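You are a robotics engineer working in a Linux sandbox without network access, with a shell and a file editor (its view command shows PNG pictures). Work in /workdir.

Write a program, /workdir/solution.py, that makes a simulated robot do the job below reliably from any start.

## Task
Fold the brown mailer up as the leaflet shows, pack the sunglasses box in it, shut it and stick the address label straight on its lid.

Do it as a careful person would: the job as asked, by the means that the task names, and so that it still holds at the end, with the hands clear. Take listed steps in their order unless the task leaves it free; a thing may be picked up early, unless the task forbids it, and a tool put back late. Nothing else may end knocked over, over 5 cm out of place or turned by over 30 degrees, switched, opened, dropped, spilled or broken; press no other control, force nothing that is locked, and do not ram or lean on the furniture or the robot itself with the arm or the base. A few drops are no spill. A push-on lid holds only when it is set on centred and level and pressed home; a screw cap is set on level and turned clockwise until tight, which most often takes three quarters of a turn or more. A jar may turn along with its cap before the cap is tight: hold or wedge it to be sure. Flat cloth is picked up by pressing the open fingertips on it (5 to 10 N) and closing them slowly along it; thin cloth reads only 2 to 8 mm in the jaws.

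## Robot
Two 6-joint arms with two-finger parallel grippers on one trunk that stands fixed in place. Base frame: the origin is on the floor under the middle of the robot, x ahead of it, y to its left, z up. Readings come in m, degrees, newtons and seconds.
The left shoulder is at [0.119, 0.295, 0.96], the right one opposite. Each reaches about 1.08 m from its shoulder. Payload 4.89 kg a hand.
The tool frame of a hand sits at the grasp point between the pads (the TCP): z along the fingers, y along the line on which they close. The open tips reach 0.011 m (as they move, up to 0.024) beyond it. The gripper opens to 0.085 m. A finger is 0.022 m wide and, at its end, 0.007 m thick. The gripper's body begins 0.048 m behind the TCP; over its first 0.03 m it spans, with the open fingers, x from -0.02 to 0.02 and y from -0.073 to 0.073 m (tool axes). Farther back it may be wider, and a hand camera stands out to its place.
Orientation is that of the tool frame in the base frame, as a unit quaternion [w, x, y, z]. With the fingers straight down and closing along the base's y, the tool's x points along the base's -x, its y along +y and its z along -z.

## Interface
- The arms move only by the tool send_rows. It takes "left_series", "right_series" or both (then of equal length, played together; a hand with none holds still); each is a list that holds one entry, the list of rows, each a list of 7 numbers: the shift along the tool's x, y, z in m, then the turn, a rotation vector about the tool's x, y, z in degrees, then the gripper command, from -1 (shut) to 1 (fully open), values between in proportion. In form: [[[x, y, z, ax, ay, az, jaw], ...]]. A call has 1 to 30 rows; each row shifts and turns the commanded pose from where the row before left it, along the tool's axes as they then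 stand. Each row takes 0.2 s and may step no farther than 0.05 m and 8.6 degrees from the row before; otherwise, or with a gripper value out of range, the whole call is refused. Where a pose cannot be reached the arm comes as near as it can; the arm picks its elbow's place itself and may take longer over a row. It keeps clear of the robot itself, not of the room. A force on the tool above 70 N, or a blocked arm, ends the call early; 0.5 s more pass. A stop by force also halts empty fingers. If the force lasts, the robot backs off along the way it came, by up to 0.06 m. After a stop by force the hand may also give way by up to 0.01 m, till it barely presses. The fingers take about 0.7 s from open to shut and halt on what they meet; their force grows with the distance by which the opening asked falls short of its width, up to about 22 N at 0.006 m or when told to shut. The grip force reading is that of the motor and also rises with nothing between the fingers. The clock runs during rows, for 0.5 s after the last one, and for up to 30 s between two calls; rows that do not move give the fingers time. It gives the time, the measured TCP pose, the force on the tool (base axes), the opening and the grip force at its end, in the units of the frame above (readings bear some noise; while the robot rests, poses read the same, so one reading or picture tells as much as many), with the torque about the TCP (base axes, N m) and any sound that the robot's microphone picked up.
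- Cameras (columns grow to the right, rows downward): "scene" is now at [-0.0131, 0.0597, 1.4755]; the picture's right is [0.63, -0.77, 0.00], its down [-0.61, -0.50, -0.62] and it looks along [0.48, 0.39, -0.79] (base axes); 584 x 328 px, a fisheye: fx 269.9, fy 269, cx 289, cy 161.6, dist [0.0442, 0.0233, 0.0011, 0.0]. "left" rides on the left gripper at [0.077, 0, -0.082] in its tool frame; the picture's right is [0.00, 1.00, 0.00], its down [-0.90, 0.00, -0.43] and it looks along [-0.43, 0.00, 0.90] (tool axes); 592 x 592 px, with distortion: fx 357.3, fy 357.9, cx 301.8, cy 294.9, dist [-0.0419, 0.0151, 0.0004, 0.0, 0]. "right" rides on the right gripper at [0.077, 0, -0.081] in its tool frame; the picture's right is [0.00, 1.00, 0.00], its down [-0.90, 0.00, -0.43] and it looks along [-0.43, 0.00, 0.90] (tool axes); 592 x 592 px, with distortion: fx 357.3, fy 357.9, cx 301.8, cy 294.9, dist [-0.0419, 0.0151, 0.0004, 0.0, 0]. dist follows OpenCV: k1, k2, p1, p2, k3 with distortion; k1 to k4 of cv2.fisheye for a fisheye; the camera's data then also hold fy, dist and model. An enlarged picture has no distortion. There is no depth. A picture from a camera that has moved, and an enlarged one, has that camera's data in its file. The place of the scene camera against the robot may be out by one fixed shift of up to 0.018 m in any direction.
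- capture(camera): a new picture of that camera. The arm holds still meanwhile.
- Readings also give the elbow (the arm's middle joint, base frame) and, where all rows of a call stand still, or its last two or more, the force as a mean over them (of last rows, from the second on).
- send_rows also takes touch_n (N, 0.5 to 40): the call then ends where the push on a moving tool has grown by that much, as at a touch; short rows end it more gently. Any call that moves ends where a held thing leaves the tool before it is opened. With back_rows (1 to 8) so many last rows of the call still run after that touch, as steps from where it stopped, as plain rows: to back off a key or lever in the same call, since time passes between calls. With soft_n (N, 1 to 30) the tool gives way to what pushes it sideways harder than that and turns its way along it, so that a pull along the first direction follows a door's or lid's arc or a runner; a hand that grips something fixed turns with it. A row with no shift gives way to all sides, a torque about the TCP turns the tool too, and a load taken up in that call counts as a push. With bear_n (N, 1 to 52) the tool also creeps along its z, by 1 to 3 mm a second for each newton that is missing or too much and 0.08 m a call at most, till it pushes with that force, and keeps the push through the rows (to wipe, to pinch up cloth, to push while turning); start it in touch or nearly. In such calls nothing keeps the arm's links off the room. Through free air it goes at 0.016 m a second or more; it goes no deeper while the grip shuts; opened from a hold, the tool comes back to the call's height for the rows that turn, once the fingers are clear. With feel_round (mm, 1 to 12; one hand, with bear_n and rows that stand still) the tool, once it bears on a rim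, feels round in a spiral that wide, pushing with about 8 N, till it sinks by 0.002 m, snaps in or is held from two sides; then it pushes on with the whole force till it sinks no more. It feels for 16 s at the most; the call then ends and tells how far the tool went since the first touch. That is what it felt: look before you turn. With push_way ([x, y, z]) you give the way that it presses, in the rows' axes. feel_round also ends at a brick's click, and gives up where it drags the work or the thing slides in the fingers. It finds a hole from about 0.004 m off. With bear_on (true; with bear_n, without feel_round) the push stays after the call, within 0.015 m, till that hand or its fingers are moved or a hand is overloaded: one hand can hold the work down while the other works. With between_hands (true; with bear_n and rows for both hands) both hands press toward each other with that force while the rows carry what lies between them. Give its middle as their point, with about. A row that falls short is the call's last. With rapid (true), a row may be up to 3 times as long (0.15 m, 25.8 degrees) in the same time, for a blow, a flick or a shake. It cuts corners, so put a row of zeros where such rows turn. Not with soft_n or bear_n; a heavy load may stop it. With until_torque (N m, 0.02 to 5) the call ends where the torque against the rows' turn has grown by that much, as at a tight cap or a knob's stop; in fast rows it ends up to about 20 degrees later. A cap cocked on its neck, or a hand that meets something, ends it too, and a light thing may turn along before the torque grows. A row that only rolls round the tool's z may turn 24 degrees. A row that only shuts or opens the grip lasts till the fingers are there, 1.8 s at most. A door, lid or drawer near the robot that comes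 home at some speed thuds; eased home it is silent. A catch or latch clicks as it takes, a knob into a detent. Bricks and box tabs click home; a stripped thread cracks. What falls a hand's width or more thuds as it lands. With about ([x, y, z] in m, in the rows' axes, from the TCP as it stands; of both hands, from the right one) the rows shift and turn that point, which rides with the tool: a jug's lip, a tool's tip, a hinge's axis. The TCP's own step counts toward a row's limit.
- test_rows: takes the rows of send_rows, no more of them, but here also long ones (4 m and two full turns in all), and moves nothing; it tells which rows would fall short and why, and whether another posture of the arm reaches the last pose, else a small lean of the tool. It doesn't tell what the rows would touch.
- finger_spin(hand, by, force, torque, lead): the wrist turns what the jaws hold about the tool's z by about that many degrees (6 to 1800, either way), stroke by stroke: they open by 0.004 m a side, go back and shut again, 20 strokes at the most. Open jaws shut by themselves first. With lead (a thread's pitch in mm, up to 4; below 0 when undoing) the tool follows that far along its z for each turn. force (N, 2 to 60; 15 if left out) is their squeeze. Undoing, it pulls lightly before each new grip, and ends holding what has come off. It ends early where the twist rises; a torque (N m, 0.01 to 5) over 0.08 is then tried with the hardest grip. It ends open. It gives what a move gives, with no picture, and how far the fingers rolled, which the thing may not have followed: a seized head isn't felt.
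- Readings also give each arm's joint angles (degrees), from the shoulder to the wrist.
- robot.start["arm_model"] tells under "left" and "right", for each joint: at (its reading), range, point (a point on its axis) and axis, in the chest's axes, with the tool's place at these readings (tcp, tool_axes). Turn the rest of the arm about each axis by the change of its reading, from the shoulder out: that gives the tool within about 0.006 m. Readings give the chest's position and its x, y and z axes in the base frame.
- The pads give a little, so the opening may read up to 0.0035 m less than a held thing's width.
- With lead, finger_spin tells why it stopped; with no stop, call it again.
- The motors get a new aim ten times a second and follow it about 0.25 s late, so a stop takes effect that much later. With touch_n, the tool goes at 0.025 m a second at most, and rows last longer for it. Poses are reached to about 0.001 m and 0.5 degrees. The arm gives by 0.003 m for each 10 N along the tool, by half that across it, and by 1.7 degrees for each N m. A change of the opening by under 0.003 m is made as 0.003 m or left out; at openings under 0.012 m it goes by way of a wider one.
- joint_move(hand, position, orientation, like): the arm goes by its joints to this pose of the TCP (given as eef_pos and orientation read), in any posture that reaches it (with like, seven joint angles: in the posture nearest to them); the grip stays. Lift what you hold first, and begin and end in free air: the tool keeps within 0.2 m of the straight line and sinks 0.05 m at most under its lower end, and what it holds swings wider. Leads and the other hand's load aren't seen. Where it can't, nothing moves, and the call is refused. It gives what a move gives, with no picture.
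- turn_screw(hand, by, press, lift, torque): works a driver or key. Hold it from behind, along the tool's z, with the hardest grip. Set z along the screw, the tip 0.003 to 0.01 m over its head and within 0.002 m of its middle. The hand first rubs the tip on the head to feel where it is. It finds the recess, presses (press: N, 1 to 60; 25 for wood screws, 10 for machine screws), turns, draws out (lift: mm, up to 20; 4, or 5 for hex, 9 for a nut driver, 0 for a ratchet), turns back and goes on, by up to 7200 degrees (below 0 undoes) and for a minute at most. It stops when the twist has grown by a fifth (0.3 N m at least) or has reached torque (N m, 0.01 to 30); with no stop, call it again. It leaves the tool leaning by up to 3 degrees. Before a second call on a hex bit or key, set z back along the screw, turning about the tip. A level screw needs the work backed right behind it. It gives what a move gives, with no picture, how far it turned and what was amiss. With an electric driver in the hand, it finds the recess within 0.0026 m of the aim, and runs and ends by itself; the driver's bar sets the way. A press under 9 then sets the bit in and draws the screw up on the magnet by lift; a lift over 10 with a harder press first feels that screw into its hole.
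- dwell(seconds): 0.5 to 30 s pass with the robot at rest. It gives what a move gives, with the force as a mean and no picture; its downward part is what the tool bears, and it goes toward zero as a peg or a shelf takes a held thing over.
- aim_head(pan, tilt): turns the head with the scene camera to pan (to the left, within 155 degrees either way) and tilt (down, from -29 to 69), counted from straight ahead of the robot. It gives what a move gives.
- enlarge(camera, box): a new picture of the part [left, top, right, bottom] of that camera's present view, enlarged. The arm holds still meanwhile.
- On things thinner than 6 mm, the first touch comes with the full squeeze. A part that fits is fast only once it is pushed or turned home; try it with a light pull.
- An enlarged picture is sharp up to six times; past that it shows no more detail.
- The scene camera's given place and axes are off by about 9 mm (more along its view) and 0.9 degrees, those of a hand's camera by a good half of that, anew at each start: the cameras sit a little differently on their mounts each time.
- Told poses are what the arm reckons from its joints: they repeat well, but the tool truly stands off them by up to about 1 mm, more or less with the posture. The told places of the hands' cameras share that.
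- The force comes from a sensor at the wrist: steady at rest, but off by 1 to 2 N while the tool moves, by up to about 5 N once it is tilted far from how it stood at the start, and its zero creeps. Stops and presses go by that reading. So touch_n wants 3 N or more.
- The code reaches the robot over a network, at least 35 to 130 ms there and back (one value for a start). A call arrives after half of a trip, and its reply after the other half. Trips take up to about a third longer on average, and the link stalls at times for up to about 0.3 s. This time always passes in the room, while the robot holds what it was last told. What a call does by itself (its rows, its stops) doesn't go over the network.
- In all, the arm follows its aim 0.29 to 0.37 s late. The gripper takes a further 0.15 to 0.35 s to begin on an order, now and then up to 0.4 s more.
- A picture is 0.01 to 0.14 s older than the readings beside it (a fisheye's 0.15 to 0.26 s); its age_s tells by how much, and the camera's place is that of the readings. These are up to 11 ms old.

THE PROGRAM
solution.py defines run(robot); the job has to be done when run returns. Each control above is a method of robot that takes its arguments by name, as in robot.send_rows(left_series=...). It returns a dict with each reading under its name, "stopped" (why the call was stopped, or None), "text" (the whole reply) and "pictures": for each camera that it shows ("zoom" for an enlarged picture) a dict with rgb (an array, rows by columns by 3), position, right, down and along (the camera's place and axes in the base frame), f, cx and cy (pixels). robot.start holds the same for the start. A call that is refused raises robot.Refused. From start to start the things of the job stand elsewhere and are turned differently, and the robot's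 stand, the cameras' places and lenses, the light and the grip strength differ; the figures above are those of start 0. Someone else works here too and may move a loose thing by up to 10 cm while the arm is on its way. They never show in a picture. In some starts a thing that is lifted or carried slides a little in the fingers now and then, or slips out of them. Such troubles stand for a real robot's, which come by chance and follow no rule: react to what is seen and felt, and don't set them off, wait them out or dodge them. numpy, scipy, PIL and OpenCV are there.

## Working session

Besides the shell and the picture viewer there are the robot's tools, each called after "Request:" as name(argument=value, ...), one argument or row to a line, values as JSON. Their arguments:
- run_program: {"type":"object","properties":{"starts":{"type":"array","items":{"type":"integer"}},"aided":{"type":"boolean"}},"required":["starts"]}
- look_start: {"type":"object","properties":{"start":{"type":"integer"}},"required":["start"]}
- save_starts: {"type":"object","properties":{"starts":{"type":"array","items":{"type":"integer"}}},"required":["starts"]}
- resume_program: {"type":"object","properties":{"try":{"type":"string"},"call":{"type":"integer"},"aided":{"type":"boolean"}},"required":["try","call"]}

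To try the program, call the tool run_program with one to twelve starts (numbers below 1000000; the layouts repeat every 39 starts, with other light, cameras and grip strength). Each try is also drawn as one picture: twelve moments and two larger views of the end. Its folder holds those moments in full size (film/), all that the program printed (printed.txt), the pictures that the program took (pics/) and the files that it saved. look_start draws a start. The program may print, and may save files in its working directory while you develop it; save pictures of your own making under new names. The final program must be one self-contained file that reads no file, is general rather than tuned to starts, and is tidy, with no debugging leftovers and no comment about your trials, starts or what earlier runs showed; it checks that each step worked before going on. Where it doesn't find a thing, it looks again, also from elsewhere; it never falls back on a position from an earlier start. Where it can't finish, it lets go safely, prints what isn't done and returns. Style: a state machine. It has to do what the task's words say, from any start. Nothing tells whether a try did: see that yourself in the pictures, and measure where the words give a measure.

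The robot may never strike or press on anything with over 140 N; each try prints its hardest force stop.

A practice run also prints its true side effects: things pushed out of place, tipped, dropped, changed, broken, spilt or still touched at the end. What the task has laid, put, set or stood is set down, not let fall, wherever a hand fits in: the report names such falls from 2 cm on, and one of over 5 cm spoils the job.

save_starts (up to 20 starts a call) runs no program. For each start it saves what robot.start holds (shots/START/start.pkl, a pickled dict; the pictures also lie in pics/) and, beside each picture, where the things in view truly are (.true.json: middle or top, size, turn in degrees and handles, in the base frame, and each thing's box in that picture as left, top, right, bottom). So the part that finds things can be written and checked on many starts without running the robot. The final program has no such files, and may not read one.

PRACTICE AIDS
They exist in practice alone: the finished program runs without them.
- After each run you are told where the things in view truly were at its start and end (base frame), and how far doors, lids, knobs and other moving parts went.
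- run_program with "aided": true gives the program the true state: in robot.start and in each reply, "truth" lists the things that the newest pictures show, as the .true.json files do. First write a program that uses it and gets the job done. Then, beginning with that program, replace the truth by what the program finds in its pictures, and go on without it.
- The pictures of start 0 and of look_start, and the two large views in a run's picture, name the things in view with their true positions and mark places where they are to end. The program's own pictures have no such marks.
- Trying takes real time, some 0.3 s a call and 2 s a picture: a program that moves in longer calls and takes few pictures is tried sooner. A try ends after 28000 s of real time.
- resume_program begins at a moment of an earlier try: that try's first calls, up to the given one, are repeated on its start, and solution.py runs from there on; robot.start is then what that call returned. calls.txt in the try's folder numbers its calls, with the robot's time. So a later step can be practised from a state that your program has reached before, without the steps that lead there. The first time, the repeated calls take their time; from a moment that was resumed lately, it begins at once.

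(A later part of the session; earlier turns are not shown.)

```bash
cd /workdir && cat src/a_geometry.py src/b_hand.py
```

```text
"""Fold the mailer, pack the sunglasses box in it, shut it and stick the label on its lid.

Lengths are in mm and angles in degrees.  Places are given in frames that lie on the table top.
In the mailer's frame u runs to its right, v toward its lid and z up, from the middle of its floor.
"""
import re

import cv2
import numpy as np
from scipy.ndimage import map_coordinates
from scipy.spatial.transform import Rotation

TABLE_HEIGHT = 740.0
U, V, UP = np.eye(3)
SIDES = (-1, 1)


class Trouble(Exception):
    """A step did not go as it should."""


# ---------------------------------------------------------------- geometry

def sind(angle):
    return np.sin(np.radians(angle))


def cosd(angle):
    return np.cos(np.radians(angle))


def wrap(angle, period=360):
    return (angle + period / 2) % period - period / 2


def heading(angle):
    return np.array([cosd(angle), sind(angle), 0.0])


def bearing(vector):
    return np.degrees(np.arctan2(vector[1], vector[0]))


def length(vector):
    return float(np.linalg.norm(vector))


def turned(vector):
    """The rotation matrix of a rotation vector."""
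    return Rotation.from_rotvec(vector, degrees=True).as_matrix()


def arc(*angles, step=8):
    """Angles that run from each of the given ones to the next."""
    return np.concatenate([np.linspace(a, b, int(abs(b - a) / step) + 2) for a, b in zip(angles, angles[1:])])


def at_height(point, z):
    return np.array([point[0], point[1], z])


class Frame:
    """A place and a turn on the table top."""

    def __init__(self, centre, yaw):
        self.centre = at_height(centre, TABLE_HEIGHT)
        self.yaw = float(yaw)
        self.axes = turned(UP * yaw)

    def out(self, points):
        return self.centre + np.asarray(points, float) @ self.axes.T

    def into(self, points):
        return (np.asarray(points, float) - self.centre) @ self.axes

    def moved(self, x=0.0, y=0.0, turn=0.0):
        return Frame(self.out((x, y, 0)), self.yaw + turn)

    def swung(self, pivot, turn):
        return self.moved(*(pivot - turned(UP * turn) @ pivot)[:2], turn)

    def offset(self, other):
        """How far the other frame lies off, and by how much it is turned."""
        return length(other.centre - self.centre), abs(wrap(other.yaw - self.yaw))


def attitude(camera, lean=0.0, toward=0.0):
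    """A tool that points down, its camera toward one bearing and its wrist leaning toward another."""
    return np.array([camera, lean * cosd(toward), lean * sind(toward)])


def sided(side, camera, lean, toward):
    """An attitude as given for the mailer's left side, mirrored for its right."""
    return attitude(camera, lean, toward) if side < 0 else attitude(180 - camera, lean, 180 - toward)


def tool_axes(pose):
    return turned([-pose[2], pose[1], 0]) @ turned(UP * pose[0]) @ np.diag([1.0, -1.0, -1.0])


def attitude_of(axes, camera_near):
    wrist = -axes[:, 2]
    level = length(wrist[:2])
    lean = np.degrees(np.arctan2(level, wrist[2])) * wrist[:2] / max(level, 1e-9)
    camera = bearing(turned([lean[1], -lean[0], 0]) @ axes[:, 0])
    return np.array([camera_near + wrap(camera - camera_near), *lean])


def wristward(pose):
    return -tool_axes(pose)[:, 2]


# ---------------------------------------------------------------- the things

def both_ways(outline, flip):
    """An outline together with its mirror image."""
    return list(outline) + [(u * flip[0], v * flip[1]) for u, v in outline[::-1]]


def mailer_panels():
    """For each panel: the one it hangs on, a point and the axis of its crease, and its flat outline."""
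    across, along = (-1, 1), (1, -1)
    panels = {
        'floor': (None, None, None, both_ways([(98.3, -59), (98.3, 59)], across)),
        'front': ('floor', -59 * V, -U, both_ways([(0, -111), (8, -114), (11, -122), (95, -122), (95, -59)], across)),
        'back': ('floor', 59 * V, U, both_ways([(95, 59), (95, 121.7)], across)),
        'lid': ('back', 121.7 * V, U, both_ways([(87.3, 121.7), (87.3, 236.6)], across)),
        'tuck': ('lid', 236.6 * V, U, both_ways([(83, 236.6), (83, 276), (77, 290), (63, 296)], across)),
    }
    ear = [(95, 62.5), (150, 62.5), (150, 105), (123, 119.5), (95, 119.5)]
    wing = [(87.3, 125), (90, 125), (115, 135), (130, 153), (142, 175), (142, 215), (90, 232), (87.3, 232)]
    for side in SIDES:
        for name, parent, crease, outline in (
                ('front ear', 'front', 95, [(u, -v) for u, v in ear]),
                ('back ear', 'back', 95, ear),
                ('outer', 'floor', 98.3, both_ways([(98.3, 60.5), (161.3, 60.5)], along)),
                ('top', ('outer', side), 161.3, both_ways([(161.3, 56), (168.3, 56)], along)),
                ('inner', ('top', side), 168.3, both_ways([(168.3, 55), (230.5, 53.5)], along)),
                ('wing', 'lid', 87.3, wing)):
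            panels[name, side] = (parent, side * crease * U, -side * V, [(side * u, v) for u, v in outline])
    return panels


PANELS = mailer_panels()
CARD = 3.0
WALL_TOP = 66.0
BOX_SIZE = np.array([155.0, 54.0, 36.0])
LABEL_SIZE = 100.0
LABEL_CREASE = np.array([0.0, -LABEL_SIZE / 6, 75.0])


def mailer_plates(folds):
    """The under and upper face of each panel in the mailer's frame, with the creases at these angles."""
    placed, plates = {}, {}
    for name, (parent, point, axis, outline) in PANELS.items():
        axes, shift = placed.get(parent, (np.eye(3), np.zeros(3)))
        if folds.get(name):
            crease, fold = point + UP * CARD / 2, turned(axis * folds[name])
            axes, shift = axes @ fold, shift + axes @ (crease - fold @ crease)
        placed[name] = axes, shift
        plates[name] = np.array([[(u, v, z) for u, v in outline] for z in (0, CARD)]) @ axes.T + shift
    return plates


def block(low, high):
    """The under and upper face of a block between two corners."""
    corners = [(low[0], low[1]), (high[0], low[1]), (high[0], high[1]), (low[0], high[1])]
    return np.array([[(x, y, z) for x, y in corners] for z in (low[2], high[2])], float)


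BOX = block(BOX_SIZE * (-0.5, -0.5, 0), BOX_SIZE * (0.5, 0.5, 1))
FEEDER = block((-57, -20, 0), (57, 86, 74))


# ---------------------------------------------------------------- the robot

FULL_GAP = 85.0
ROWS_A_CALL = 30
ROWS_A_SECOND = 5


def tip_reach(gap):
    """How far the fingertips stand out beyond the TCP at this opening."""
    return np.sqrt(57.2 ** 2 - (gap / 2 - 5.5) ** 2) - 32.6


class Rig:
    """The robot, its last readings, the sounds it heard and the frame in which places are given."""

    def __init__(self, robot):
        self.robot = robot
        self.readings = robot.start
        self.sounds = []
        self.frame = Frame((600, 0), -90)
        self.hands = [Hand(self, 'left', -1), Hand(self, 'right', 1)]

    def send(self, **arguments):
        self.readings = self.robot.send_rows(**arguments)
        for line in re.findall(r'heard: (.*)', self.readings['text']):
            self.sounds += re.findall(r'\w+', line)
        return self.readings


class Hand:
    """One arm.  A waypoint is (place, attitude, opening); what is left out stays as it was.

    The place is that of the fingertips' middle or, after lead_with, that of one finger's tip.
    """

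    def __init__(self, rig, name, side):
        self.rig, self.name, self.side = rig, name, side
        start = rig.readings
        self.shoulder = (np.array(start['arm_model'][name]['point'][0]) + start['chest position']) * 1000
        self.gap = min(FULL_GAP, self.width)
        self.finger = 0
        self.carrying = False
        self.position = np.zeros(3)
        self.pose = attitude(self.easy_bearing())
        self.resync()

    # -- readings

    @property
    def width(self):
        return self.rig.readings[self.name + '_gripper_width'] * 1000

    @property
    def force(self):
        return np.array(self.rig.readings[self.name + '_ft_force']) @ self.rig.frame.axes

    @property
    def tip(self):
        position, axes = self.measured()
        return self.rig.frame.into(position + axes @ self.tip_offset(self.gap))

    def measured(self):
        w, x, y, z = self.rig.readings[self.name + '_orientation']
        return np.array(self.rig.readings[self.name + '_eef_pos']) * 1000, Rotation.from_quat([x, y, z, w]).as_matrix()

    def resync(self, samples=1):
        """Draw the reckoned pose toward the measured one; rows are steps from the reckoned pose."""
        position, axes = self.measured()
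        self.position = self.position + (position - self.position) / samples
        self.pose = self.pose + (attitude_of(axes, self.pose[0]) - self.pose) / samples
        self.samples = samples - 1

    # -- poses

    def tip_offset(self, gap):
        return np.array([0, self.finger * gap / 2, tip_reach(gap)])

    def lead_with(self, pose=None, way=None):
        """Let places mean the tip of the finger that lies this way; with no arguments, the middle again."""
        self.finger = 0 if pose is None else np.sign(tool_axes(pose)[:, 1] @ way)

    def easy_bearing(self):
        """The camera's bearing in the base frame with the wrist in the middle of its range."""
        return 180 + bearing(self.rig.frame.centre - self.shoulder) - 12 * self.side

    def easiest(self, *bearings):
        return min(bearings, key=lambda camera: abs(wrap(camera + self.rig.frame.yaw - self.easy_bearing())))

    def in_base(self, pose):
        frame, easy = self.rig.frame, self.easy_bearing()
        return np.array([easy + wrap(pose[0] + frame.yaw - easy), *(frame.axes[:2, :2] @ pose[1:])])

    def links(self, position, axes):
        """The arm as rods (end, end, radius) with its TCP at this pose, and the reach that is left over."""
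        wrist = position - 242 * axes[:, 2]
        span = wrist - self.shoulder
        swing = bearing(span) - self.side * np.degrees(np.arcsin(min(1, 133 / length(span[:2]))))
        outward, inward = heading(swing), self.side * heading(swing + 90)
        stub = np.cross(inward, axes[:, 2])
        knee = wrist + 100 * self.side * stub / max(length(stub), 1e-6)
        ahead, above = (knee - self.shoulder) @ outward, (knee - self.shoulder)[2]
        stretch = np.hypot(ahead, above)
        opening = np.arccos(np.clip((425 ** 2 + stretch ** 2 - 392 ** 2) / (850 * stretch), -1, 1))
        rise = np.arctan2(above, ahead) + opening
        elbow = self.shoulder + 425 * (outward * np.cos(rise) + UP * np.sin(rise))
        forearm = knee - 127 * inward
        rods = [(self.shoulder + 138 * inward, elbow + 138 * inward, 60), (elbow + 150 * inward, elbow, 60),
                (elbow, forearm, 42), (forearm - 20 * inward, knee, 42), (knee, wrist, 42),
                (wrist - 20 * axes[:, 2], position - 60 * axes[:, 2], 42)]
        return rods, 817 - stretch

    # -- moving

    def plan(self, waypoints, step, turn, grip):
        """One (tip in the base frame, attitude in the base frame, opening) for each row."""
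        last = self.position + tool_axes(self.pose) @ self.tip_offset(self.gap), self.pose, self.gap
        aims = []
        for aim in waypoints:
            aim = [old if new is None else new for new, old in zip(aim, last)]
            shift, swing, squeeze = (new - old for new, old in zip(aim, last))
            rows = max(length(shift) / step, (abs(swing[0]) + length(swing[1:])) / turn, abs(squeeze) / grip, 1)
            for part in np.linspace(0, 1, int(np.ceil(rows)) + 1)[1:]:
                aims.append((last[0] + shift * part, last[1] + swing * part, last[2] + squeeze * part))
            last = aim
        return aims

    def play(self, aims, **options):
        """Send one call's rows; tell why it ended early, if it did."""
        rows = []
        for tip, pose, gap in aims:
            before, axes = tool_axes(self.pose), tool_axes(pose)
            position = tip - axes @ self.tip_offset(gap)
            swing = Rotation.from_matrix(before.T @ axes).as_rotvec(degrees=True)
            row = [*((position - self.position) @ before / 1000), *swing, np.clip(2 * gap / FULL_GAP - 1, -1, 1)]
            rows.append([float(number) for number in row])
            self.position, self.pose, self.gap = position, pose, gap
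        reply = self.rig.send(**{self.name + '_series': [rows]}, **options)
        why = reply['stopped'] or ('out of reach' if 'out of reach' in reply['text'] else None)
        if why or 'bear_n' in options:
            self.resync()
        return why

    def follow(self, waypoints, step=35, turn=8, grip=FULL_GAP, wait=0.0, **options):
        """Go through the waypoints and then wait; tell why the arm stopped, if it did."""
        frame = self.rig.frame
        waypoints = [(*waypoint, None, None)[:3] for waypoint in waypoints]
        waypoints = [(None if place is None else frame.out(place), None if pose is None else self.in_base(pose), gap)
                     for place, pose, gap in waypoints]
        aims = self.plan(waypoints, step, turn, grip)
        aims += aims[-1:] * round(wait * ROWS_A_SECOND)
        while aims:
            why = self.play(aims[:ROWS_A_CALL], **options)
            if why and 'held thing' in why and not self.carrying:
                row = re.search(r'row (\d+)', why)
                aims = self.plan(aims[int(row.group(1)) - 1 if row else 0:], step, turn, grip)
            elif why:
                return why
            else:
                aims = aims[ROWS_A_CALL:]
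        return None

    def move(self, *waypoints, **options):
        why = self.follow(waypoints, **options)
        if why:
            raise Trouble(f'the {self.name} arm stopped: {why}')

    def fly(self, *waypoints, **options):
        """Move and end in free air, where the readings can correct the reckoned pose."""
        self.move(*waypoints, wait=0.2, **options)
        self.resync(min(self.samples + 2, 4))

    def grip(self, gap, wait=0.0):
        """Open or shut the fingers while the hand stays where it is."""
        self.gap = gap
        self.move((None,), wait=wait)

    def touch(self, place, force=5):
        """Go toward a place until the fingers meet something."""
        why = self.follow([(place,)], step=4, touch_n=force)
        if not why or 'touch' not in why:
            raise Trouble(f'the {self.name} hand felt nothing: {why}')

    def press(self, force, *waypoints, **options):
        """Push straight down with this force, standing still or along the waypoints."""
        down = [float(part) for part in -self.measured()[1][2]]
        if not waypoints:
            waypoints, options = [(None,)], dict(options, wait=1.4)
        self.move(*waypoints, bear_n=force, push_way=down, **options)

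    def land(self, place, pose, height=150, force=5):
        """Come in along the tool with shut fingers and touch down on a place."""
        self.lead_with()
        back = wristward(pose)
        self.fly((place + back * height / back[2], pose, 0), (place + back * 15 + UP * 8,))
        self.touch(place - UP * 8, force)

    def pin(self, place, pose, height=150, force=30):
        """Land on a place and keep pressing on it while the other hand works."""
        self.land(place, pose, height)
        self.press(force, bear_on=True)

    def withdraw(self, height=150):
        """Lift off and back away along the tool."""
        back = -self.measured()[1][:, 2] @ self.rig.frame.axes
        clear = self.tip + UP * 12
        self.fly((clear,), (clear + back * max(0, height - clear[2]) / max(back[2], 0.5),))

    def above(self, height):
        """The waypoint straight over the fingertips at this height, or where they are if that is higher."""
        return (at_height(self.tip, max(self.tip[2], height)),)

    def sighting(self, target, distance, pose):
        """The waypoint from which the hand's camera sees the target clear of the fingers."""
        self.lead_with()
        camera = np.array([77, 0, -82]) + distance * np.array([-sind(12), 0, cosd(12)])
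        return target + tool_axes(pose) @ (self.tip_offset(FULL_GAP) - camera), pose, FULL_GAP
```

```bash
cd /workdir && cat src/d_job.py
```

```text
# ---------------------------------------------------------------- paths of the fingers

def pushing(crease, flat, upright, radius, angles, pose):
    """Waypoints that push a flap round its crease; it points along flat at 0 degrees and along upright at 90."""
    waypoints = []
    for angle in angles:
        now = pose(angle) if callable(pose) else pose
        along, face = flat * cosd(angle) + upright * sind(angle), upright * cosd(angle) - flat * sind(angle)
        depth = CARD / 2 + abs(face @ tool_axes(now)[:, :2]) @ (11, 7)
        waypoints.append((crease + along * radius - face * depth, now))
    return waypoints


def raising(crease, flat, size, overlap, angles, pose):
    """Waypoints that carry a flap's free edge on the fingers' side, then push with their tips once it is steeper."""
    waypoints = []
    for angle in angles:
        now = pose(angle) if callable(pose) else pose
        across, closing, forward = tool_axes(now).T
        along, face = flat * cosd(angle) + UP * sind(angle), UP * cosd(angle) - flat * sind(angle)
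        if forward @ face < 0:
            edge = crease + along * size - face * (CARD / 2 + 7 * abs(closing @ face))
            waypoints.append((edge - 11 * np.sign(across @ face) * across + forward * overlap, now))
        else:
            waypoints += pushing(crease, flat, UP, size - overlap, [angle], now)
    return waypoints


def sloping(angle):
    """The way along a sheet that rises toward the front at this angle."""
    return np.array([0, -cosd(angle), sind(angle)])


def label_pose(slope, skew):
    """Jaws that hold such a sheet by its faces, the wrist swung to the left in its plane by skew."""
    forward = sind(skew) * U - cosd(skew) * sloping(slope)
    across = cosd(skew) * U + sind(skew) * sloping(slope)
    return attitude_of(np.c_[across, np.cross(forward, across), forward], 0)


def astride_tuck(lid, tuck, reach):
    """A point on the outside of the lid near its front edge, and one on the outside of the tuck flap."""
    def along(angle):
        return np.array([0, -sind(angle), cosd(angle)])

    corner = np.array([0, 59, 64.2]) + 114.9 * along(lid)
    return (corner - 30 * along(lid) + CARD / 2 * along(lid - 90),
            corner + reach * along(lid + tuck) + CARD / 2 * along(lid + tuck - 90))


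# ---------------------------------------------------------------- the job

# Working places in the bench frame, whose origin is the table's front right corner.
OVERHANG_PLACE = (-451, 30)
SIDE_PLACE = (-466, 97)
PACKING_PLACE = (-425, 150)
PICKING_PLACE = (-198, 85)
BLANK_ROOM = -198

UPRIGHT = 86
LABEL_PLACE = np.array([15.0, 1.5, 65.0])
PINCH_SIDEWAYS = -35.0


class Job:
    """The state machine.  Each state is a method that does one step, checks it and names the next state."""

    def __init__(self, robot):
        self.rig = Rig(robot)
        self.eyes = Eyes(self.rig)
        self.near = self.far = self.bench = self.mailer = self.box = self.feeder = self.free = None
        self.folds = {}
        self.side = 0
        self.pinch = self.label_grip = None

    # -- looking

    def place_mailer(self, frame):
        self.mailer = self.rig.frame = frame

    def look(self):
        """Measure the mailer's place and creases afresh; tell how far off it was."""
        frame, self.folds = self.eyes.mailer(self.mailer, self.folds)
        distance, turn = self.mailer.offset(frame)
        self.place_mailer(frame)
        return distance + 3 * turn

    def hover(self, hand, *waypoints):
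        """Fly to a place over the mailer and look from there, following it if it has been moved."""
        for _ in range(4):
            hand.fly(*waypoints)
            if self.look() < 15:
                return
            waypoints = waypoints[-1:]
        raise Trouble('the mailer does not stay in place')

    def stand_off(self):
        """Take the far hand out of the way, to where it sees the mailer."""
        self.rig.frame = self.mailer
        toward = bearing(self.mailer.into(self.far.shoulder))
        self.far.fly(self.far.above(200), self.far.sighting(UP * 40, 480, attitude(toward, 38, toward)))

    def survey(self):
        self.place_mailer(self.eyes.find_blank())
        self.near, self.far = sorted(self.rig.hands, key=lambda hand: length(hand.shoulder - self.mailer.centre))
        self.stand_off()
        views = [self.eyes.snap(self.far)]
        middle = V * 70
        home = bearing(self.mailer.into(self.near.shoulder) - middle)
        for swing, distance in ((-85, 470), (0, 520), (85, 470)):
            self.near.fly(self.near.sighting(middle, distance, attitude(home + swing, 8, home)))
            views += [self.eyes.snap(self.near), self.eyes.overview()]
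        self.place_mailer(self.eyes.calibrate(views, self.mailer))
        self.bench, self.free = self.eyes.bench(views, self.mailer)
        self.box, self.feeder = self.eyes.find_box(views), self.eyes.find_feeder(views)
        return 'make_room'

    # -- laying the blank ready

    def shove_box(self, shift):
        """Slide the sunglasses box over the table under a fingertip; shift tells how far, given its frame."""
        hand, pose = self.near, attitude(300, 33, 205)
        self.rig.frame = self.bench
        hand.lead_with()
        hand.fly(hand.above(280))
        top = self.over_box(lambda top: (top + wristward(pose) * 200, pose, 0))
        way = at_height(shift(self.box), 0)
        hand.land(top, pose, height=60, force=4)
        hand.press(9)
        hand.press(9, (hand.tip + way * 1.1,), step=8)
        hand.withdraw(200)
        self.box = self.eyes.box(Frame(self.box.centre + self.bench.axes @ way, self.box.yaw))

    def over_box(self, waypoint):
        """Fly to a waypoint that depends on the box's top and look, until the box is where it was thought."""
        for _ in range(4):
            self.near.fly(waypoint(self.rig.frame.into(self.box.out(UP * BOX_SIZE[2]))))
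            before, self.box = self.box, self.eyes.box(self.box)
            if before.offset(self.box)[0] < 12:
                return self.rig.frame.into(self.box.out(UP * BOX_SIZE[2]))
        raise Trouble('the sunglasses box does not stay in place')

    def make_room(self):
        def shift(box):
            corners = self.bench.into(box.out(BOX[0])).min(axis=0)
            return max(0, BLANK_ROOM + 10 - corners[0]), max(0, 20 - corners[1])

        if shift(self.box)[0] > 10:
            self.shove_box(shift)
            if shift(self.box)[0] > 15:
                raise Trouble('the sunglasses box is still in the way')
        return 'align'

    def align(self):
        """Turn and slide the blank until its front wall sticks out over the table's edge."""
        goal = self.bench.moved(*OVERHANG_PLACE)
        self.rig.frame = self.mailer
        for _ in range(20):
            distance, turn = self.mailer.offset(goal)
            if distance < 6 and turn < 1.5:
                return 'lift_back'
            turn, place = next_move(self.mailer, goal, self.free, self.bench, self.box)
            if turn:
                self.turn_blank(turn)
            else:
                self.slide_blank(place)
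            self.near.fly(self.near.above(200))
            self.look()
        raise Trouble('the blank does not come to lie at the table\'s edge')

    def slide_blank(self, place):
        hand, spot = self.near, np.array([0, 35, CARD])
        pose = attitude(270 + wrap(self.bench.yaw - self.mailer.yaw))
        hand.lead_with()
        self.hover(hand, hand.above(150), (spot + UP * 150, pose, 0))
        way = at_height(self.mailer.into(place), 0)
        hand.land(spot, pose, height=60)
        hand.press(15)
        hand.press(15, (hand.tip + way * (1.2 + 4 / length(way)),), step=8)
        hand.withdraw(60)
        self.place_mailer(self.mailer.moved(*way[:2]))

    def turn_blank(self, turn):
        """Push the tuck flap sideways; the blank swings about its floor."""
        hand, side = self.near, np.sign(turn)
        spot, aside = np.array([side * 94, 256, 0.5]), side * 15 * U
        camera = hand.easiest(turn / 2, turn / 2 + 180) - turn / 2
        hand.lead_with()
        self.hover(hand, hand.above(150), (spot + aside + UP * 150, attitude(camera), 0))
        hand.fly((spot + aside + UP * 12,))
        swing = [(BLANK_PIVOT + turned(UP * angle) @ (spot - BLANK_PIVOT), attitude(camera + angle))
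                 for angle in arc(0, turn, step=3)]
        hand.move((spot + aside,), *swing, step=8)
        clear = swing[-1][0] + turned(UP * turn) @ aside / 2
        hand.fly((clear,), (clear + UP * 60,))
        self.place_mailer(self.mailer.swung(BLANK_PIVOT, turn))

    # -- front and back walls

    def lift_back(self):
        """Tip the blank over the table's edge, get a finger under the tuck flap and break the back crease."""
        hand, helper, side = self.near, self.far, self.near.side
        outward = 90 - 55 * side
        pose, way = attitude(outward + 180, 42, outward), heading(outward)
        helper_pose, seesaw = attitude(270, 25, 270 - 45 * side), np.array([-25 * side, -85, CARD])

        def lifting(*angles):
            return raising(np.array([80 * side, 59, CARD / 2]), V, 217, 20, arc(*angles, step=6), pose)

        under = at_height(lifting(9, 9)[0][0] - way * 4, 11)
        hand.lead_with()
        helper.lead_with()
        hand.fly(hand.above(150), (under + way * 30 + UP * 120, pose, 0))
        self.hover(helper, (seesaw + wristward(helper_pose) * 150, helper_pose, 0))
        hand.fly((under + way * 30 + UP * 120,), (under + way * 40,))
        helper.fly((seesaw + UP * 15,))
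        helper.move((seesaw - UP * 13,), step=4, wait=0.4)
        hand.move((under,), step=12)
        helper.fly((seesaw + UP * 30,), step=6)
        helper.pin(np.array([0, 25, CARD]), helper_pose, height=60)
        hand.move(*lifting(9, 68), step=15, wait=0.4)
        hand.fly(*lifting(68, 18), step=25)
        hand.fly((hand.tip + way * 40,))
        helper.withdraw(100)
        self.folds['back'] = 32
        self.look()
        if self.folds['back'] < 20:
            raise Trouble('the back wall did not come up')
        return 'raise_back'

    def raise_back(self):
        """Fold the back wall far over, so that it springs back to upright."""
        hand, helper, side = self.near, self.far, self.near.side
        crease = np.array([30 * side, 59, CARD / 2])

        def pose(angle):
            return attitude(270, np.interp(angle, (30, 70), (20, 14)), np.interp(angle, (60, 120), (90, 90 - 50 * side)))

        def by_tuck(*angles):
            return raising(crease, V, 237, 22, arc(*angles, step=6), pose)

        def by_wall(radius, *angles):
            return pushing(crease, V, UP, radius, arc(*angles), pose)

        helper.pin(np.array([-185 * side, 0, CARD]), attitude(270, 15, 270 - 45 * side), height=100)
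        start = min(self.folds['back'] - 12, 70)
        place, first_pose = by_tuck(start, start)[0]
        hand.fly((hand.tip + V * 30,), (place + V * 10, first_pose))
        for _ in range(3):
            hand.move(*by_tuck(start, 125), *by_wall(120, 135, 135), *by_wall(48, 135, 135), step=20, wait=0.4)
            for _ in range(2):
                hand.move(*by_wall(48, 135, 166), step=6, wait=8)
                hand.move(*by_wall(48, 166, 125), step=10)
            start = 66
            hand.move(*by_wall(215, 125, 125), *by_tuck(125, start), step=25, wait=0.6)
            self.folds.update({'back': 92, ('back ear', -1): -40, ('back ear', 1): -40})
            self.look()
            if self.folds['back'] >= UPRIGHT:
                break
        hand.fly((hand.tip + (0, 15, 70),), ((side * 60, 100, 310),), ((side * 60, 0, 320),))
        helper.withdraw()
        if self.folds['back'] < UPRIGHT - 6:
            raise Trouble('the back wall does not stay up')
        return 'raise_front'

    def raise_front(self):
        hand, helper, side = self.far, self.near, self.near.side
        outward = 270 - 15 * side
        pose = attitude(outward + 180, 40, outward)

        def folding(*angles):
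            return raising(np.array([-45 * side, -59, CARD / 2]), -V, 63, 16, arc(*angles, step=10), pose)

        start = min(max(self.folds.get('front', 0) - 10, 0), 66)
        under = folding(start, start)[0][0] - UP * 10
        hand.lead_with()
        self.hover(hand, (under + (-60 * side, -40, 170), pose, 0))
        helper.pin(np.array([65 * side, 27, CARD]), attitude(270, 23, 270 + 38 * side))
        self.look()
        hand.fly((under + (0, -30, 60),), (under - V * 30,), (under,))
        for _ in range(3):
            hand.move(*folding(start, 166), step=10, wait=8)
            hand.move(*folding(166, 110, 166), step=10, wait=8)
            start = 62
            hand.move(*folding(166, start), step=12, wait=0.6)
            self.folds.update({'front': 92, ('front ear', -1): -33, ('front ear', 1): -33})
            self.look()
            if self.folds['front'] >= UPRIGHT:
                break
        hand.fly((hand.tip + (0, -40, 100),))
        self.stand_off()
        helper.withdraw()
        if self.folds['front'] < UPRIGHT - 6:
            raise Trouble('the front wall does not stay up')
        self.side = -side
        return 'present_side'

    # -- holding and turning the mailer

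    def take_hold(self):
        """Pinch the front wall with the near hand, away from the side that is to be worked on."""
        hand, first = self.near, self.side != self.near.side
        spot = np.array([-self.side * (48 if first else 38), -59, 29.0])
        pose = sided(self.side, 0, 14 if first else 10, 0)
        back = wristward(pose)
        hand.lead_with()
        self.hover(hand, hand.above(150), (spot + back * 120 - V * 18, pose, 40))
        hand.fly((spot + back * 50 - V * 4,), (spot,))
        hand.grip(0)
        self.pinch = spot, pose
        if not 1.2 < hand.width < 6:
            raise Trouble('the front wall is not between the fingers')

    def let_go(self):
        (spot, pose), hand = self.pinch, self.near
        hand.move((hand.tip + UP,))
        hand.grip(30)
        self.pinch = None
        hand.fly((spot + wristward(pose) * 50,), (spot + wristward(pose) * 120 - V * 18,))

    def carry(self, goal, way=0, detour=0):
        """Slide the held mailer to a new frame, turning it the given way round."""
        (spot, pose), start = self.pinch, self.mailer
        turn = wrap(goal.yaw - start.yaw)
        turn += 360 * way if turn * way < -30 else 0
        waypoints = []
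        for part in np.linspace(0, 1, 25)[1:]:
            swing = turned(UP * turn * part)
            aside = self.bench.axes @ U * detour * np.sin(np.pi * part ** 2)
            centre = start.into(start.centre + (goal.centre - start.centre) * part ** 2 + aside)
            waypoints.append((centre + swing @ spot, np.r_[pose[0] + turn * part, swing[:2, :2] @ pose[1:]]))
        self.near.carrying = True
        try:
            self.near.move(*waypoints, step=20, turn=6)
< truncated lines 336-374 >
...* 200, 105, 150),), ((side * 130, 105, 150),))
            hand.move(((side * 130, 50, 150),), step=12, wait=0.6)
            hand.fly(((side * 130, 90, 150),), ((side * 210, 90, 150),))
        return 'raise_side'

    def raise_side(self):
        """Lift the side flap against the ears and break the crease at the top of the wall."""
        side, hand = self.side, self.far
        pose = sided(side, 180, 35, 192)
        lifting = raising(np.array([side * 98.3, -15, CARD / 2]), side * U, 132, 18, arc(0, 90), pose)
        under = lifting[0][0] - UP * 12
        hand.fly((under + (side * 35, 0, 140), pose, 0))
        self.look()
        hand.fly((under + side * 35 * U,), (under,))
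        hand.move(*lifting, step=12, wait=0.4)
        hand.move(*[((side * u, -15, z),) for u, z in ((90, 104), (80, 100), (70, 94), (62, 85), (58, 77))], step=8, wait=1)
        hand.fly(*[((side * u, -15, z),) for u, z in ((70, 100), (100, 115), (200, 115))], step=20)
        self.folds.update({('outer', side): 48, ('top', side): 36})
        return 'roll_side'

    def roll_side(self):
        """Straddle the wall, roll the inner wall down over the ears and press its tabs home."""
        side, hand = self.side, self.far

        def outer_finger(u, z, lean, gap):
            return (side * u, -12, z), sided(side, 270, lean, 180) - (0, 0, 7), gap

        def through(*places):
            return [outer_finger(*place) for place in places]

        self.rig.sounds.clear()
        hand.lead_with(attitude(270), side * U)
        hand.fly(*through((215, 110, 30, 55), (215, 90, 50, 55), (190, 35, 55, 55)))
        hand.move(*through((160, 45, 55, 55), (130, 55, 55, 55), (102, 55, 48, 55), (101, 55, 25, 55), (101, 56, 0, 56),
                           (101, 48, 0, 55)), step=8, turn=5, wait=0.4)
        if hand.force[2] > 15:
            raise Trouble('the inner wall jams on the ears')
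        hand.move(*through((101, 35, 0, 47), (101, 26, 0, 38), (101, 22, 0, 30), (101, 22, 0, 24), (101, 23, 0, 18),
                           (101, 24, 0, 12)), step=2.5, grip=2.5, wait=0.6)
        hand.lead_with()
        hand.move(outer_finger(95, 24, 0, 2), wait=1)
        hand.grip(28, wait=0.6)
        hand.fly(((side * 95, -12, 85),))
        hand.fly(((side * 94, -5, 76), None, 0))
        hand.touch((side * 94, -5, 55))
        hand.press(18)
        hand.withdraw()
        if 'click' not in self.rig.sounds:
            raise Trouble('the tabs did not click home')
        self.folds.update({(name, side): 90 for name in ('outer', 'top', 'inner')}, front=90, back=90)
        return 'crease_tuck' if side == self.near.side else 'fold_wing'

    def crease_tuck(self):
        side, hand = self.side, self.far

        def on_tuck(u, angle, gap):
            return (side * u, 59 - 33 * sind(angle), 179 + 33 * cosd(angle)), sided(side, 180 - angle, 90, 180), gap

        hand.fly(((side * 220, 20, 230), sided(side, 180, 50, 180), 50))
        self.look()
        hand.fly(on_tuck(130, 0, 50), on_tuck(60, 0, 50))
        hand.grip(0)
        if not 1.2 < hand.width < 6:
            raise Trouble('the tuck flap is not between the fingers')
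        hand.move(*[on_tuck(60, angle, 0) for angle in arc(0, 98)], turn=6, wait=0.6)
        hand.move(*[on_tuck(60, angle, 0) for angle in arc(98, 60)], turn=6)
        hand.grip(36)
        hand.fly(on_tuck(150, 60, 36), ((side * 220, 20, 220), sided(side, 180, 70, 180)))
        self.folds['tuck'] = 50
        return 'fold_wing'

    def fold_wing(self):
        """Sweep the wing forward with one finger and squeeze it against the lid, so that it stays square."""
        side, hand = self.side, self.far
        pose = sided(side, 180, 55, 180)

        def folding(*angles):
            waypoints = []
            for angle in arc(*angles):
                radius = np.interp(angle, (90, 130), (46, 42))
                u = 87.3 + np.interp(angle, (0, 60), (0, 6.3)) + radius * cosd(angle) + 1.5 * sind(angle)
                v = 59 - radius * sind(angle) + 1.5 * cosd(angle) + np.interp(angle, (0, 45, 80, 100), (13.5, 7, 7, 0))
                waypoints.append(((side * u, v, 116), pose, np.interp(angle, (105, 125), (50, 61.5 - v))))
            return waypoints

        hand.lead_with(pose, -V)
        hand.fly(((side * 215, 40, 170), pose, 50), ((side * 200, 90, 150),))
        self.look()
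        hand.fly(((side * 133, 90, 116),))
        hand.move(*folding(0, 90, 160), step=8, grip=5, wait=5)
        hand.move(*folding(160, 70), step=8, grip=5, wait=0.6)
        hand.fly(((side * 200, 30, 150),))
        self.folds['wing', side] = 92
        self.look()
        self.stand_off()
        if side == self.near.side:
            return 'face_front'
        self.let_go()
        self.side = -side
        return 'present_side'

    # -- packing and shutting

    def face_front(self):
        place = self.bench.out((*PACKING_PLACE, 0))
        self.near.move((self.near.tip + UP / 2,))
        self.carry(Frame(place, bearing(self.near.shoulder - place) + 90), way=-self.side)
        self.let_go()
        self.look()
        return 'fetch_box'

    def fetch_box(self):
        """Bring the sunglasses box to where the hand can take it from straight above."""
        def shift(box):
            return (PICKING_PLACE - self.bench.into(box.centre)[:2])

        for _ in range(3):
            if length(shift(self.box)) < 30:
                return 'pack'
            self.shove_box(shift)
        raise Trouble('the sunglasses box does not slide')

    def pack(self):
        hand = self.near
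        self.rig.frame = self.bench

        def across_box():
            turn = self.box.yaw - self.bench.yaw
            return attitude(hand.easiest(turn, turn + 180))

        hand.lead_with()
        hand.fly(hand.above(260))
        top = self.over_box(lambda top: (top + UP * 170, across_box(), 80))
        hand.fly((top + UP * 30, across_box()), (top - UP * 14,))
        for gap in (58, 55, 52):
            hand.grip(gap, wait=0.6)
        if hand.width < 52.7:
            raise Trouble('the sunglasses box is not between the fingers')
        self.rig.frame = self.mailer
        pose = attitude(hand.easiest(0, 180), 13, 270)

        def box_at(v, z):
            return np.array([0, v, z + 18 * cosd(13) + 27 * sind(13)]) + wristward(pose) * 4, pose

        hand.carrying = True
        hand.fly(hand.above(130), step=20)
        hand.fly(((170, -170, 135),), box_at(-150, 105), step=25)
        self.look()
        hand.fly(box_at(-110, 110), box_at(-24, 72), step=20)
        hand.move(box_at(-20, 55), box_at(2, 20), box_at(7, 3.5), step=6, wait=0.4)
        hand.carrying = False
        hand.grip(62, wait=0.4)
        hand.fly(box_at(0, 22), box_at(-18, 42), box_at(-40, 65), box_at(-90, 130), step=15)
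        self.box = self.mailer
        self.look()
        return 'shut'

    def shut(self):
        """Bring the lid down, bend the tuck flap in behind the front wall and press the lid home."""
        hand, helper, side = self.near, self.far, self.far.side

        def leaning(angle):
            return attitude(90 - 90 * hand.side, angle, 90)

        def on_lid(lid, lean, gap=0):
            face = np.array([0, cosd(lid), sind(lid)])
            into = -hand.finger * tool_axes(leaning(lean))[:, 1] @ face
            return astride_tuck(lid, 0, 0)[0] + face * 7 * max(0, into, -into * (gap < 10)), leaning(lean), gap

        def astride(lid, tuck, reach):
            place, other = astride_tuck(lid, tuck, reach)
            span = other - place
            return place, leaning(np.degrees(np.arctan2(span[2], -span[1]))), length(span)

        helper.pin(np.array([side * 103, 0, WALL_TOP]), sided(side, 180, 30, 180), force=15)
        self.look()
        hand.lead_with(leaning(0), V)
        hand.fly(((0, -60, 290),), ((0, 95, 275), leaning(20), 0), on_lid(-12, 28))
        hand.move(*[on_lid(lid, np.interp(lid, (0, 48), (30, 45))) for lid in arc(-12, 48, step=5)], step=8, wait=0.4)
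        hand.move(on_lid(48, 45, astride(48, 40, 42)[2]), astride(48, 40, 42), grip=15)
        hand.move(*[astride(48, tuck, np.interp(tuck, (70, 100), (42, 32))) for tuck in arc(40, 116, step=6)], grip=4, wait=0.6)
        hand.move(*[astride(lid, 116, 32) for lid in arc(48, 69, step=3)], wait=0.4)
        hand.move((*astride(69, 116, 32)[:2], 55), on_lid(69, 0, 55), grip=6, turn=6, wait=0.2)
        hand.move(*[on_lid(lid, 0, 55) for lid in arc(69, 89, step=3)], wait=0.4)
        hand.press(12)
        hand.withdraw(200)
        helper.withdraw()
        self.stand_off()
        self.folds.update(lid=91, tuck=89)
        self.look()
        if self.folds['lid'] < 86:
            raise Trouble('the lid is not shut')
        return 'peel_label'

    # -- the label

    def room_for(self, hand, frame, place, pose):
        """The least of the reach left over and the arm's distances from the wall and the table."""
        axes = frame.axes @ tool_axes(pose)
        rods, reach = hand.links(frame.out(place) - axes[:, 2] * tip_reach(0), axes)
        ends = [(self.bench.into(end), radius) for *ends, radius in rods[:-1] for end in ends]
        return min(reach, *(min(-end[0], max(end[2], -end[1])) - radius for end, radius in ends))

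    def peel_label(self):
        """Pinch a corner of the label's free strip, turn it upright and draw the label off the feeder."""
        hand = self.near

        def corner(slope, skew, pull=0):
            place = LABEL_CREASE + U * PINCH_SIDEWAYS + sloping(slope) * (7 + 11 * sind(skew) + pull)
            return place, label_pose(slope, skew)

        def merit(skew):
            room = min(self.room_for(hand, self.feeder, *corner(slope, skew, pull))
                       for slope, pull in ((38, 0), (65, 0), (90, 0), (90, 110)))
            return min(room, 25) - skew / 20

        hand.lead_with()
        hand.fly(hand.above(220))
        for _ in range(4):
            self.rig.frame = self.feeder
            skew = max(range(0, 60, 5), key=merit)
            place, pose = corner(38, skew)
            hand.fly((place + (-40 * sind(skew), -70, 130), pose, 46))
            hand.fly((place + (-15 * sind(skew), -60, 45),))
            self.feeder = self.eyes.feeder(self.feeder)
            if self.rig.frame.offset(self.feeder)[0] < 8:
                break
            hand.fly(hand.above(200))
        self.rig.frame = self.feeder
        hand.fly((place + (0, -45, 8), pose), (place + (0, -4, -2),), step=20)
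        hand.move((place, pose, 0), grip=6, wait=1)
        hand.move(*[corner(slope, skew) for slope in arc(38, 90, step=5)], turn=5, wait=0.6)
        hand.move(corner(90, skew, 14), step=2, wait=0.4)
        place = corner(90, skew, 14)[0]
        hand.fly((place + (0, 20, 50),), (place + (0, 20, 100),), step=8)
        self.label_grip = skew
        return 'stick_label'

    def stick_label(self):
        """Lay the label down from its far edge, then hold it with one finger while the glued one comes off."""
        hand, skew = self.near, self.label_grip
        self.rig.frame = self.mailer
        hand.fly(((LABEL_PLACE[0] + PINCH_SIDEWAYS, 50, 205), label_pose(90, skew)), step=25)
        sideways, down, slant = self.eyes.hanging_label(hand, self.mailer, (-PINCH_SIDEWAYS, 7 + 11 * sind(skew) + 19))
        self.look()
        skew += slant
        far_edge = LABEL_PLACE + (-sideways, LABEL_SIZE / 2, 0)

        def laying(slope, corner_slope, lift=0):
            crease = far_edge + sloping(slope) * LABEL_SIZE * 2 / 3
            return crease + sloping(corner_slope) * (down - LABEL_SIZE / 6) + UP * lift, label_pose(corner_slope, skew)

        hand.fly(laying(65, 65, 40), laying(45, 45, 22), step=20)
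        hand.move(laying(45, 45), step=4, wait=0.4)
        hand.move(*[laying(slope, 45) for slope in arc(45, 1, step=4)], wait=0.4)
        hand.move(*[laying(1, slope) for slope in arc(45, 110, step=6)], wait=0.4)
        place, pose = laying(1, 110)
        hand.lead_with(pose, -V)
        hand.move((place, pose, 18), grip=5, wait=0.6)
        hand.press(6)
        hand.lead_with(pose, V)
        hand.move((hand.tip - UP * 1.5, pose, 72), grip=3, wait=0.6)
        hand.withdraw(130)
        self.label_grip = None
        return 'rub_label'

    def rub_label(self):
        hand = self.near
        pose = attitude(hand.easiest(90, 270))
        hand.lead_with()
        self.hover(hand, (LABEL_PLACE + UP * 110, pose, 0))
        for u, v in ((0, 0), (0, 1), (1, 1), (1, 0), (1, -1), (0, -1), (-1, -1), (-1, 0), (-1, 1)):
            spot = LABEL_PLACE + np.array([u, v, 0]) * LABEL_SIZE / 3
            hand.fly((spot + UP * 10,))
            hand.touch(spot - UP * 8)
            hand.press(10)
            hand.fly((spot + UP * 10,))
        hand.fly((LABEL_PLACE + (0, -60, 220), None, FULL_GAP))
        self.look()
        return 'done'


# ---------------------------------------------------------------- planning the blank's way

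BLANK_PIVOT = -25 * V
BLANK_POINTS = np.concatenate([np.linspace(plate[0], np.roll(plate[0], 1, axis=0), 6).reshape(-1, 3)
                               for plate in mailer_plates({}).values()])


def next_move(blank, goal, free, bench, box):
    """The next turn of the blank, or else the place to slide it to first, that keeps it clear of other things."""
    taken = ~free.cells
    cv2.fillPoly(taken.view(np.uint8), [free.cell_of(box.out(BOX[0])).astype(np.int32)], 1)
    room = cv2.distanceTransform((~taken).astype(np.uint8), cv2.DIST_L2, 5) * free.cell

    def clearance(points, shifts):
        """For each shift, how near the shifted points come to something."""
        column, row = np.moveaxis(free.cell_of(points + shifts[:, None]), -1, 0)
        return map_coordinates(room, [row, column], order=1, mode='nearest').min(axis=1)

    error = wrap(goal.yaw - blank.yaw)
    if abs(error) < 1.5:
        return 0, goal.centre
    offsets = np.arange(-120, 121, 10)
    shifts = np.array([(x, y, 0) for x in offsets for y in offsets], float) @ bench.axes.T
    shifts = shifts[bench.into(blank.out(V * 55) + shifts)[:, 1] > 70]
    on_the_way = np.min([clearance(blank.out(BLANK_POINTS), shifts * part) for part in (0.4, 0.7, 1)], axis=0)
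    options = []
    for turn in {np.clip(error, -limit, limit) for limit in (35, 20, 10)}:
        sweep = np.concatenate([blank.swung(BLANK_PIVOT, angle).out(BLANK_POINTS) for angle in arc(0, turn, step=5)[1:]])
        clear = np.minimum(np.minimum(clearance(sweep, shifts), on_the_way + 8), 14)
        for shift, gap in zip(shifts, clear):
            sliding = 0 if length(shift) < 1 else 5 + length(shift) / 100
            options.append((gap + abs(turn) / 5 - sliding - length(blank.centre + shift - goal.centre) / 60, turn, *shift))
    _, turn, *shift = max(options)
    return (turn, None) if length(shift) < 1 else (0, blank.centre + shift)


def run(robot):
    job, state = Job(robot), 'survey'
    while state != 'done':
        state = getattr(job, state)()
```

```bash
cd /workdir && sed -n 325,380p src/d_job.py
```

```text
        turn = wrap(goal.yaw - start.yaw)
        turn += 360 * way if turn * way < -30 else 0
        waypoints = []
        for part in np.linspace(0, 1, 25)[1:]:
            swing = turned(UP * turn * part)
            aside = self.bench.axes @ U * detour * np.sin(np.pi * part ** 2)
            centre = start.into(start.centre + (goal.centre - start.centre) * part ** 2 + aside)
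            waypoints.append((centre + swing @ spot, np.r_[pose[0] + turn * part, swing[:2, :2] @ pose[1:]]))
        self.near.carrying = True
        try:
            self.near.move(*waypoints, step=20, turn=6)
        finally:
            self.near.carrying = False
        self.place_mailer(goal)

    def present_side(self):
        """Turn the mailer so that one side faces the far arm, and hold it down."""
        side, place = self.side, self.bench.out((*SIDE_PLACE, 0))
        second = side == self.near.side
        yaw = bearing(self.far.shoulder - place) - (90 - 90 * side) - 3 + (14 if second and side < 0 else 0)
        self.take_hold()
        self.carry(Frame(place, yaw), way=side * second, detour=30 * side * second)
        self.near.press(15, bear_on=True)
        self.look()
        return 'fold_ears'

    # -- one side

    def fold_ears(self):
        side, hand = self.side, self.far

        def back_pose(angle):
            return sided(side, *(np.interp(angle, (-55, 10, 50, 130), values) for values in
                                 ((250, 260, 270, 255), (44, 46, 44, 30), (160, 176, 195, 258))))

        hand.lead_with()
        for name, end, pose in (('back ear', 1, back_pose), ('front ear', -1, sided(side, 265, 26, 195))):
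            def folding(*angles):
                return pushing(np.array([side * 95, end * 59, 33]), side * U, -end * V, 42, arc(*angles, step=14), pose)

            place, first_pose = folding(-68, -68)[0]
            hand.fly((place + wristward(first_pose) * 130, first_pose, 0))
            if end > 0:
                self.look()
            hand.fly((place,))
            hand.move(*folding(-68, 160), step=14, wait=3)
            hand.fly(*folding(160, 60), (folding(60, 60)[0][0] + (side * 50, 0, 80),), step=20)
            self.folds[name, side] = 90
        if side != self.near.side:
            hand.fly(((side * 200, 0, 150), sided(side, 250, 35, 180)), ((side * 200, 105, 150),), ((side * 130, 105, 150),))
            hand.move(((side * 130, 50, 150),), step=12, wait=0.6)
            hand.fly(((side * 130, 90, 150),), ((side * 210, 90, 150),))
        return 'raise_side'

    def raise_side(self):
        """Lift the side flap against the ears and break the crease at the top of the wall."""
```

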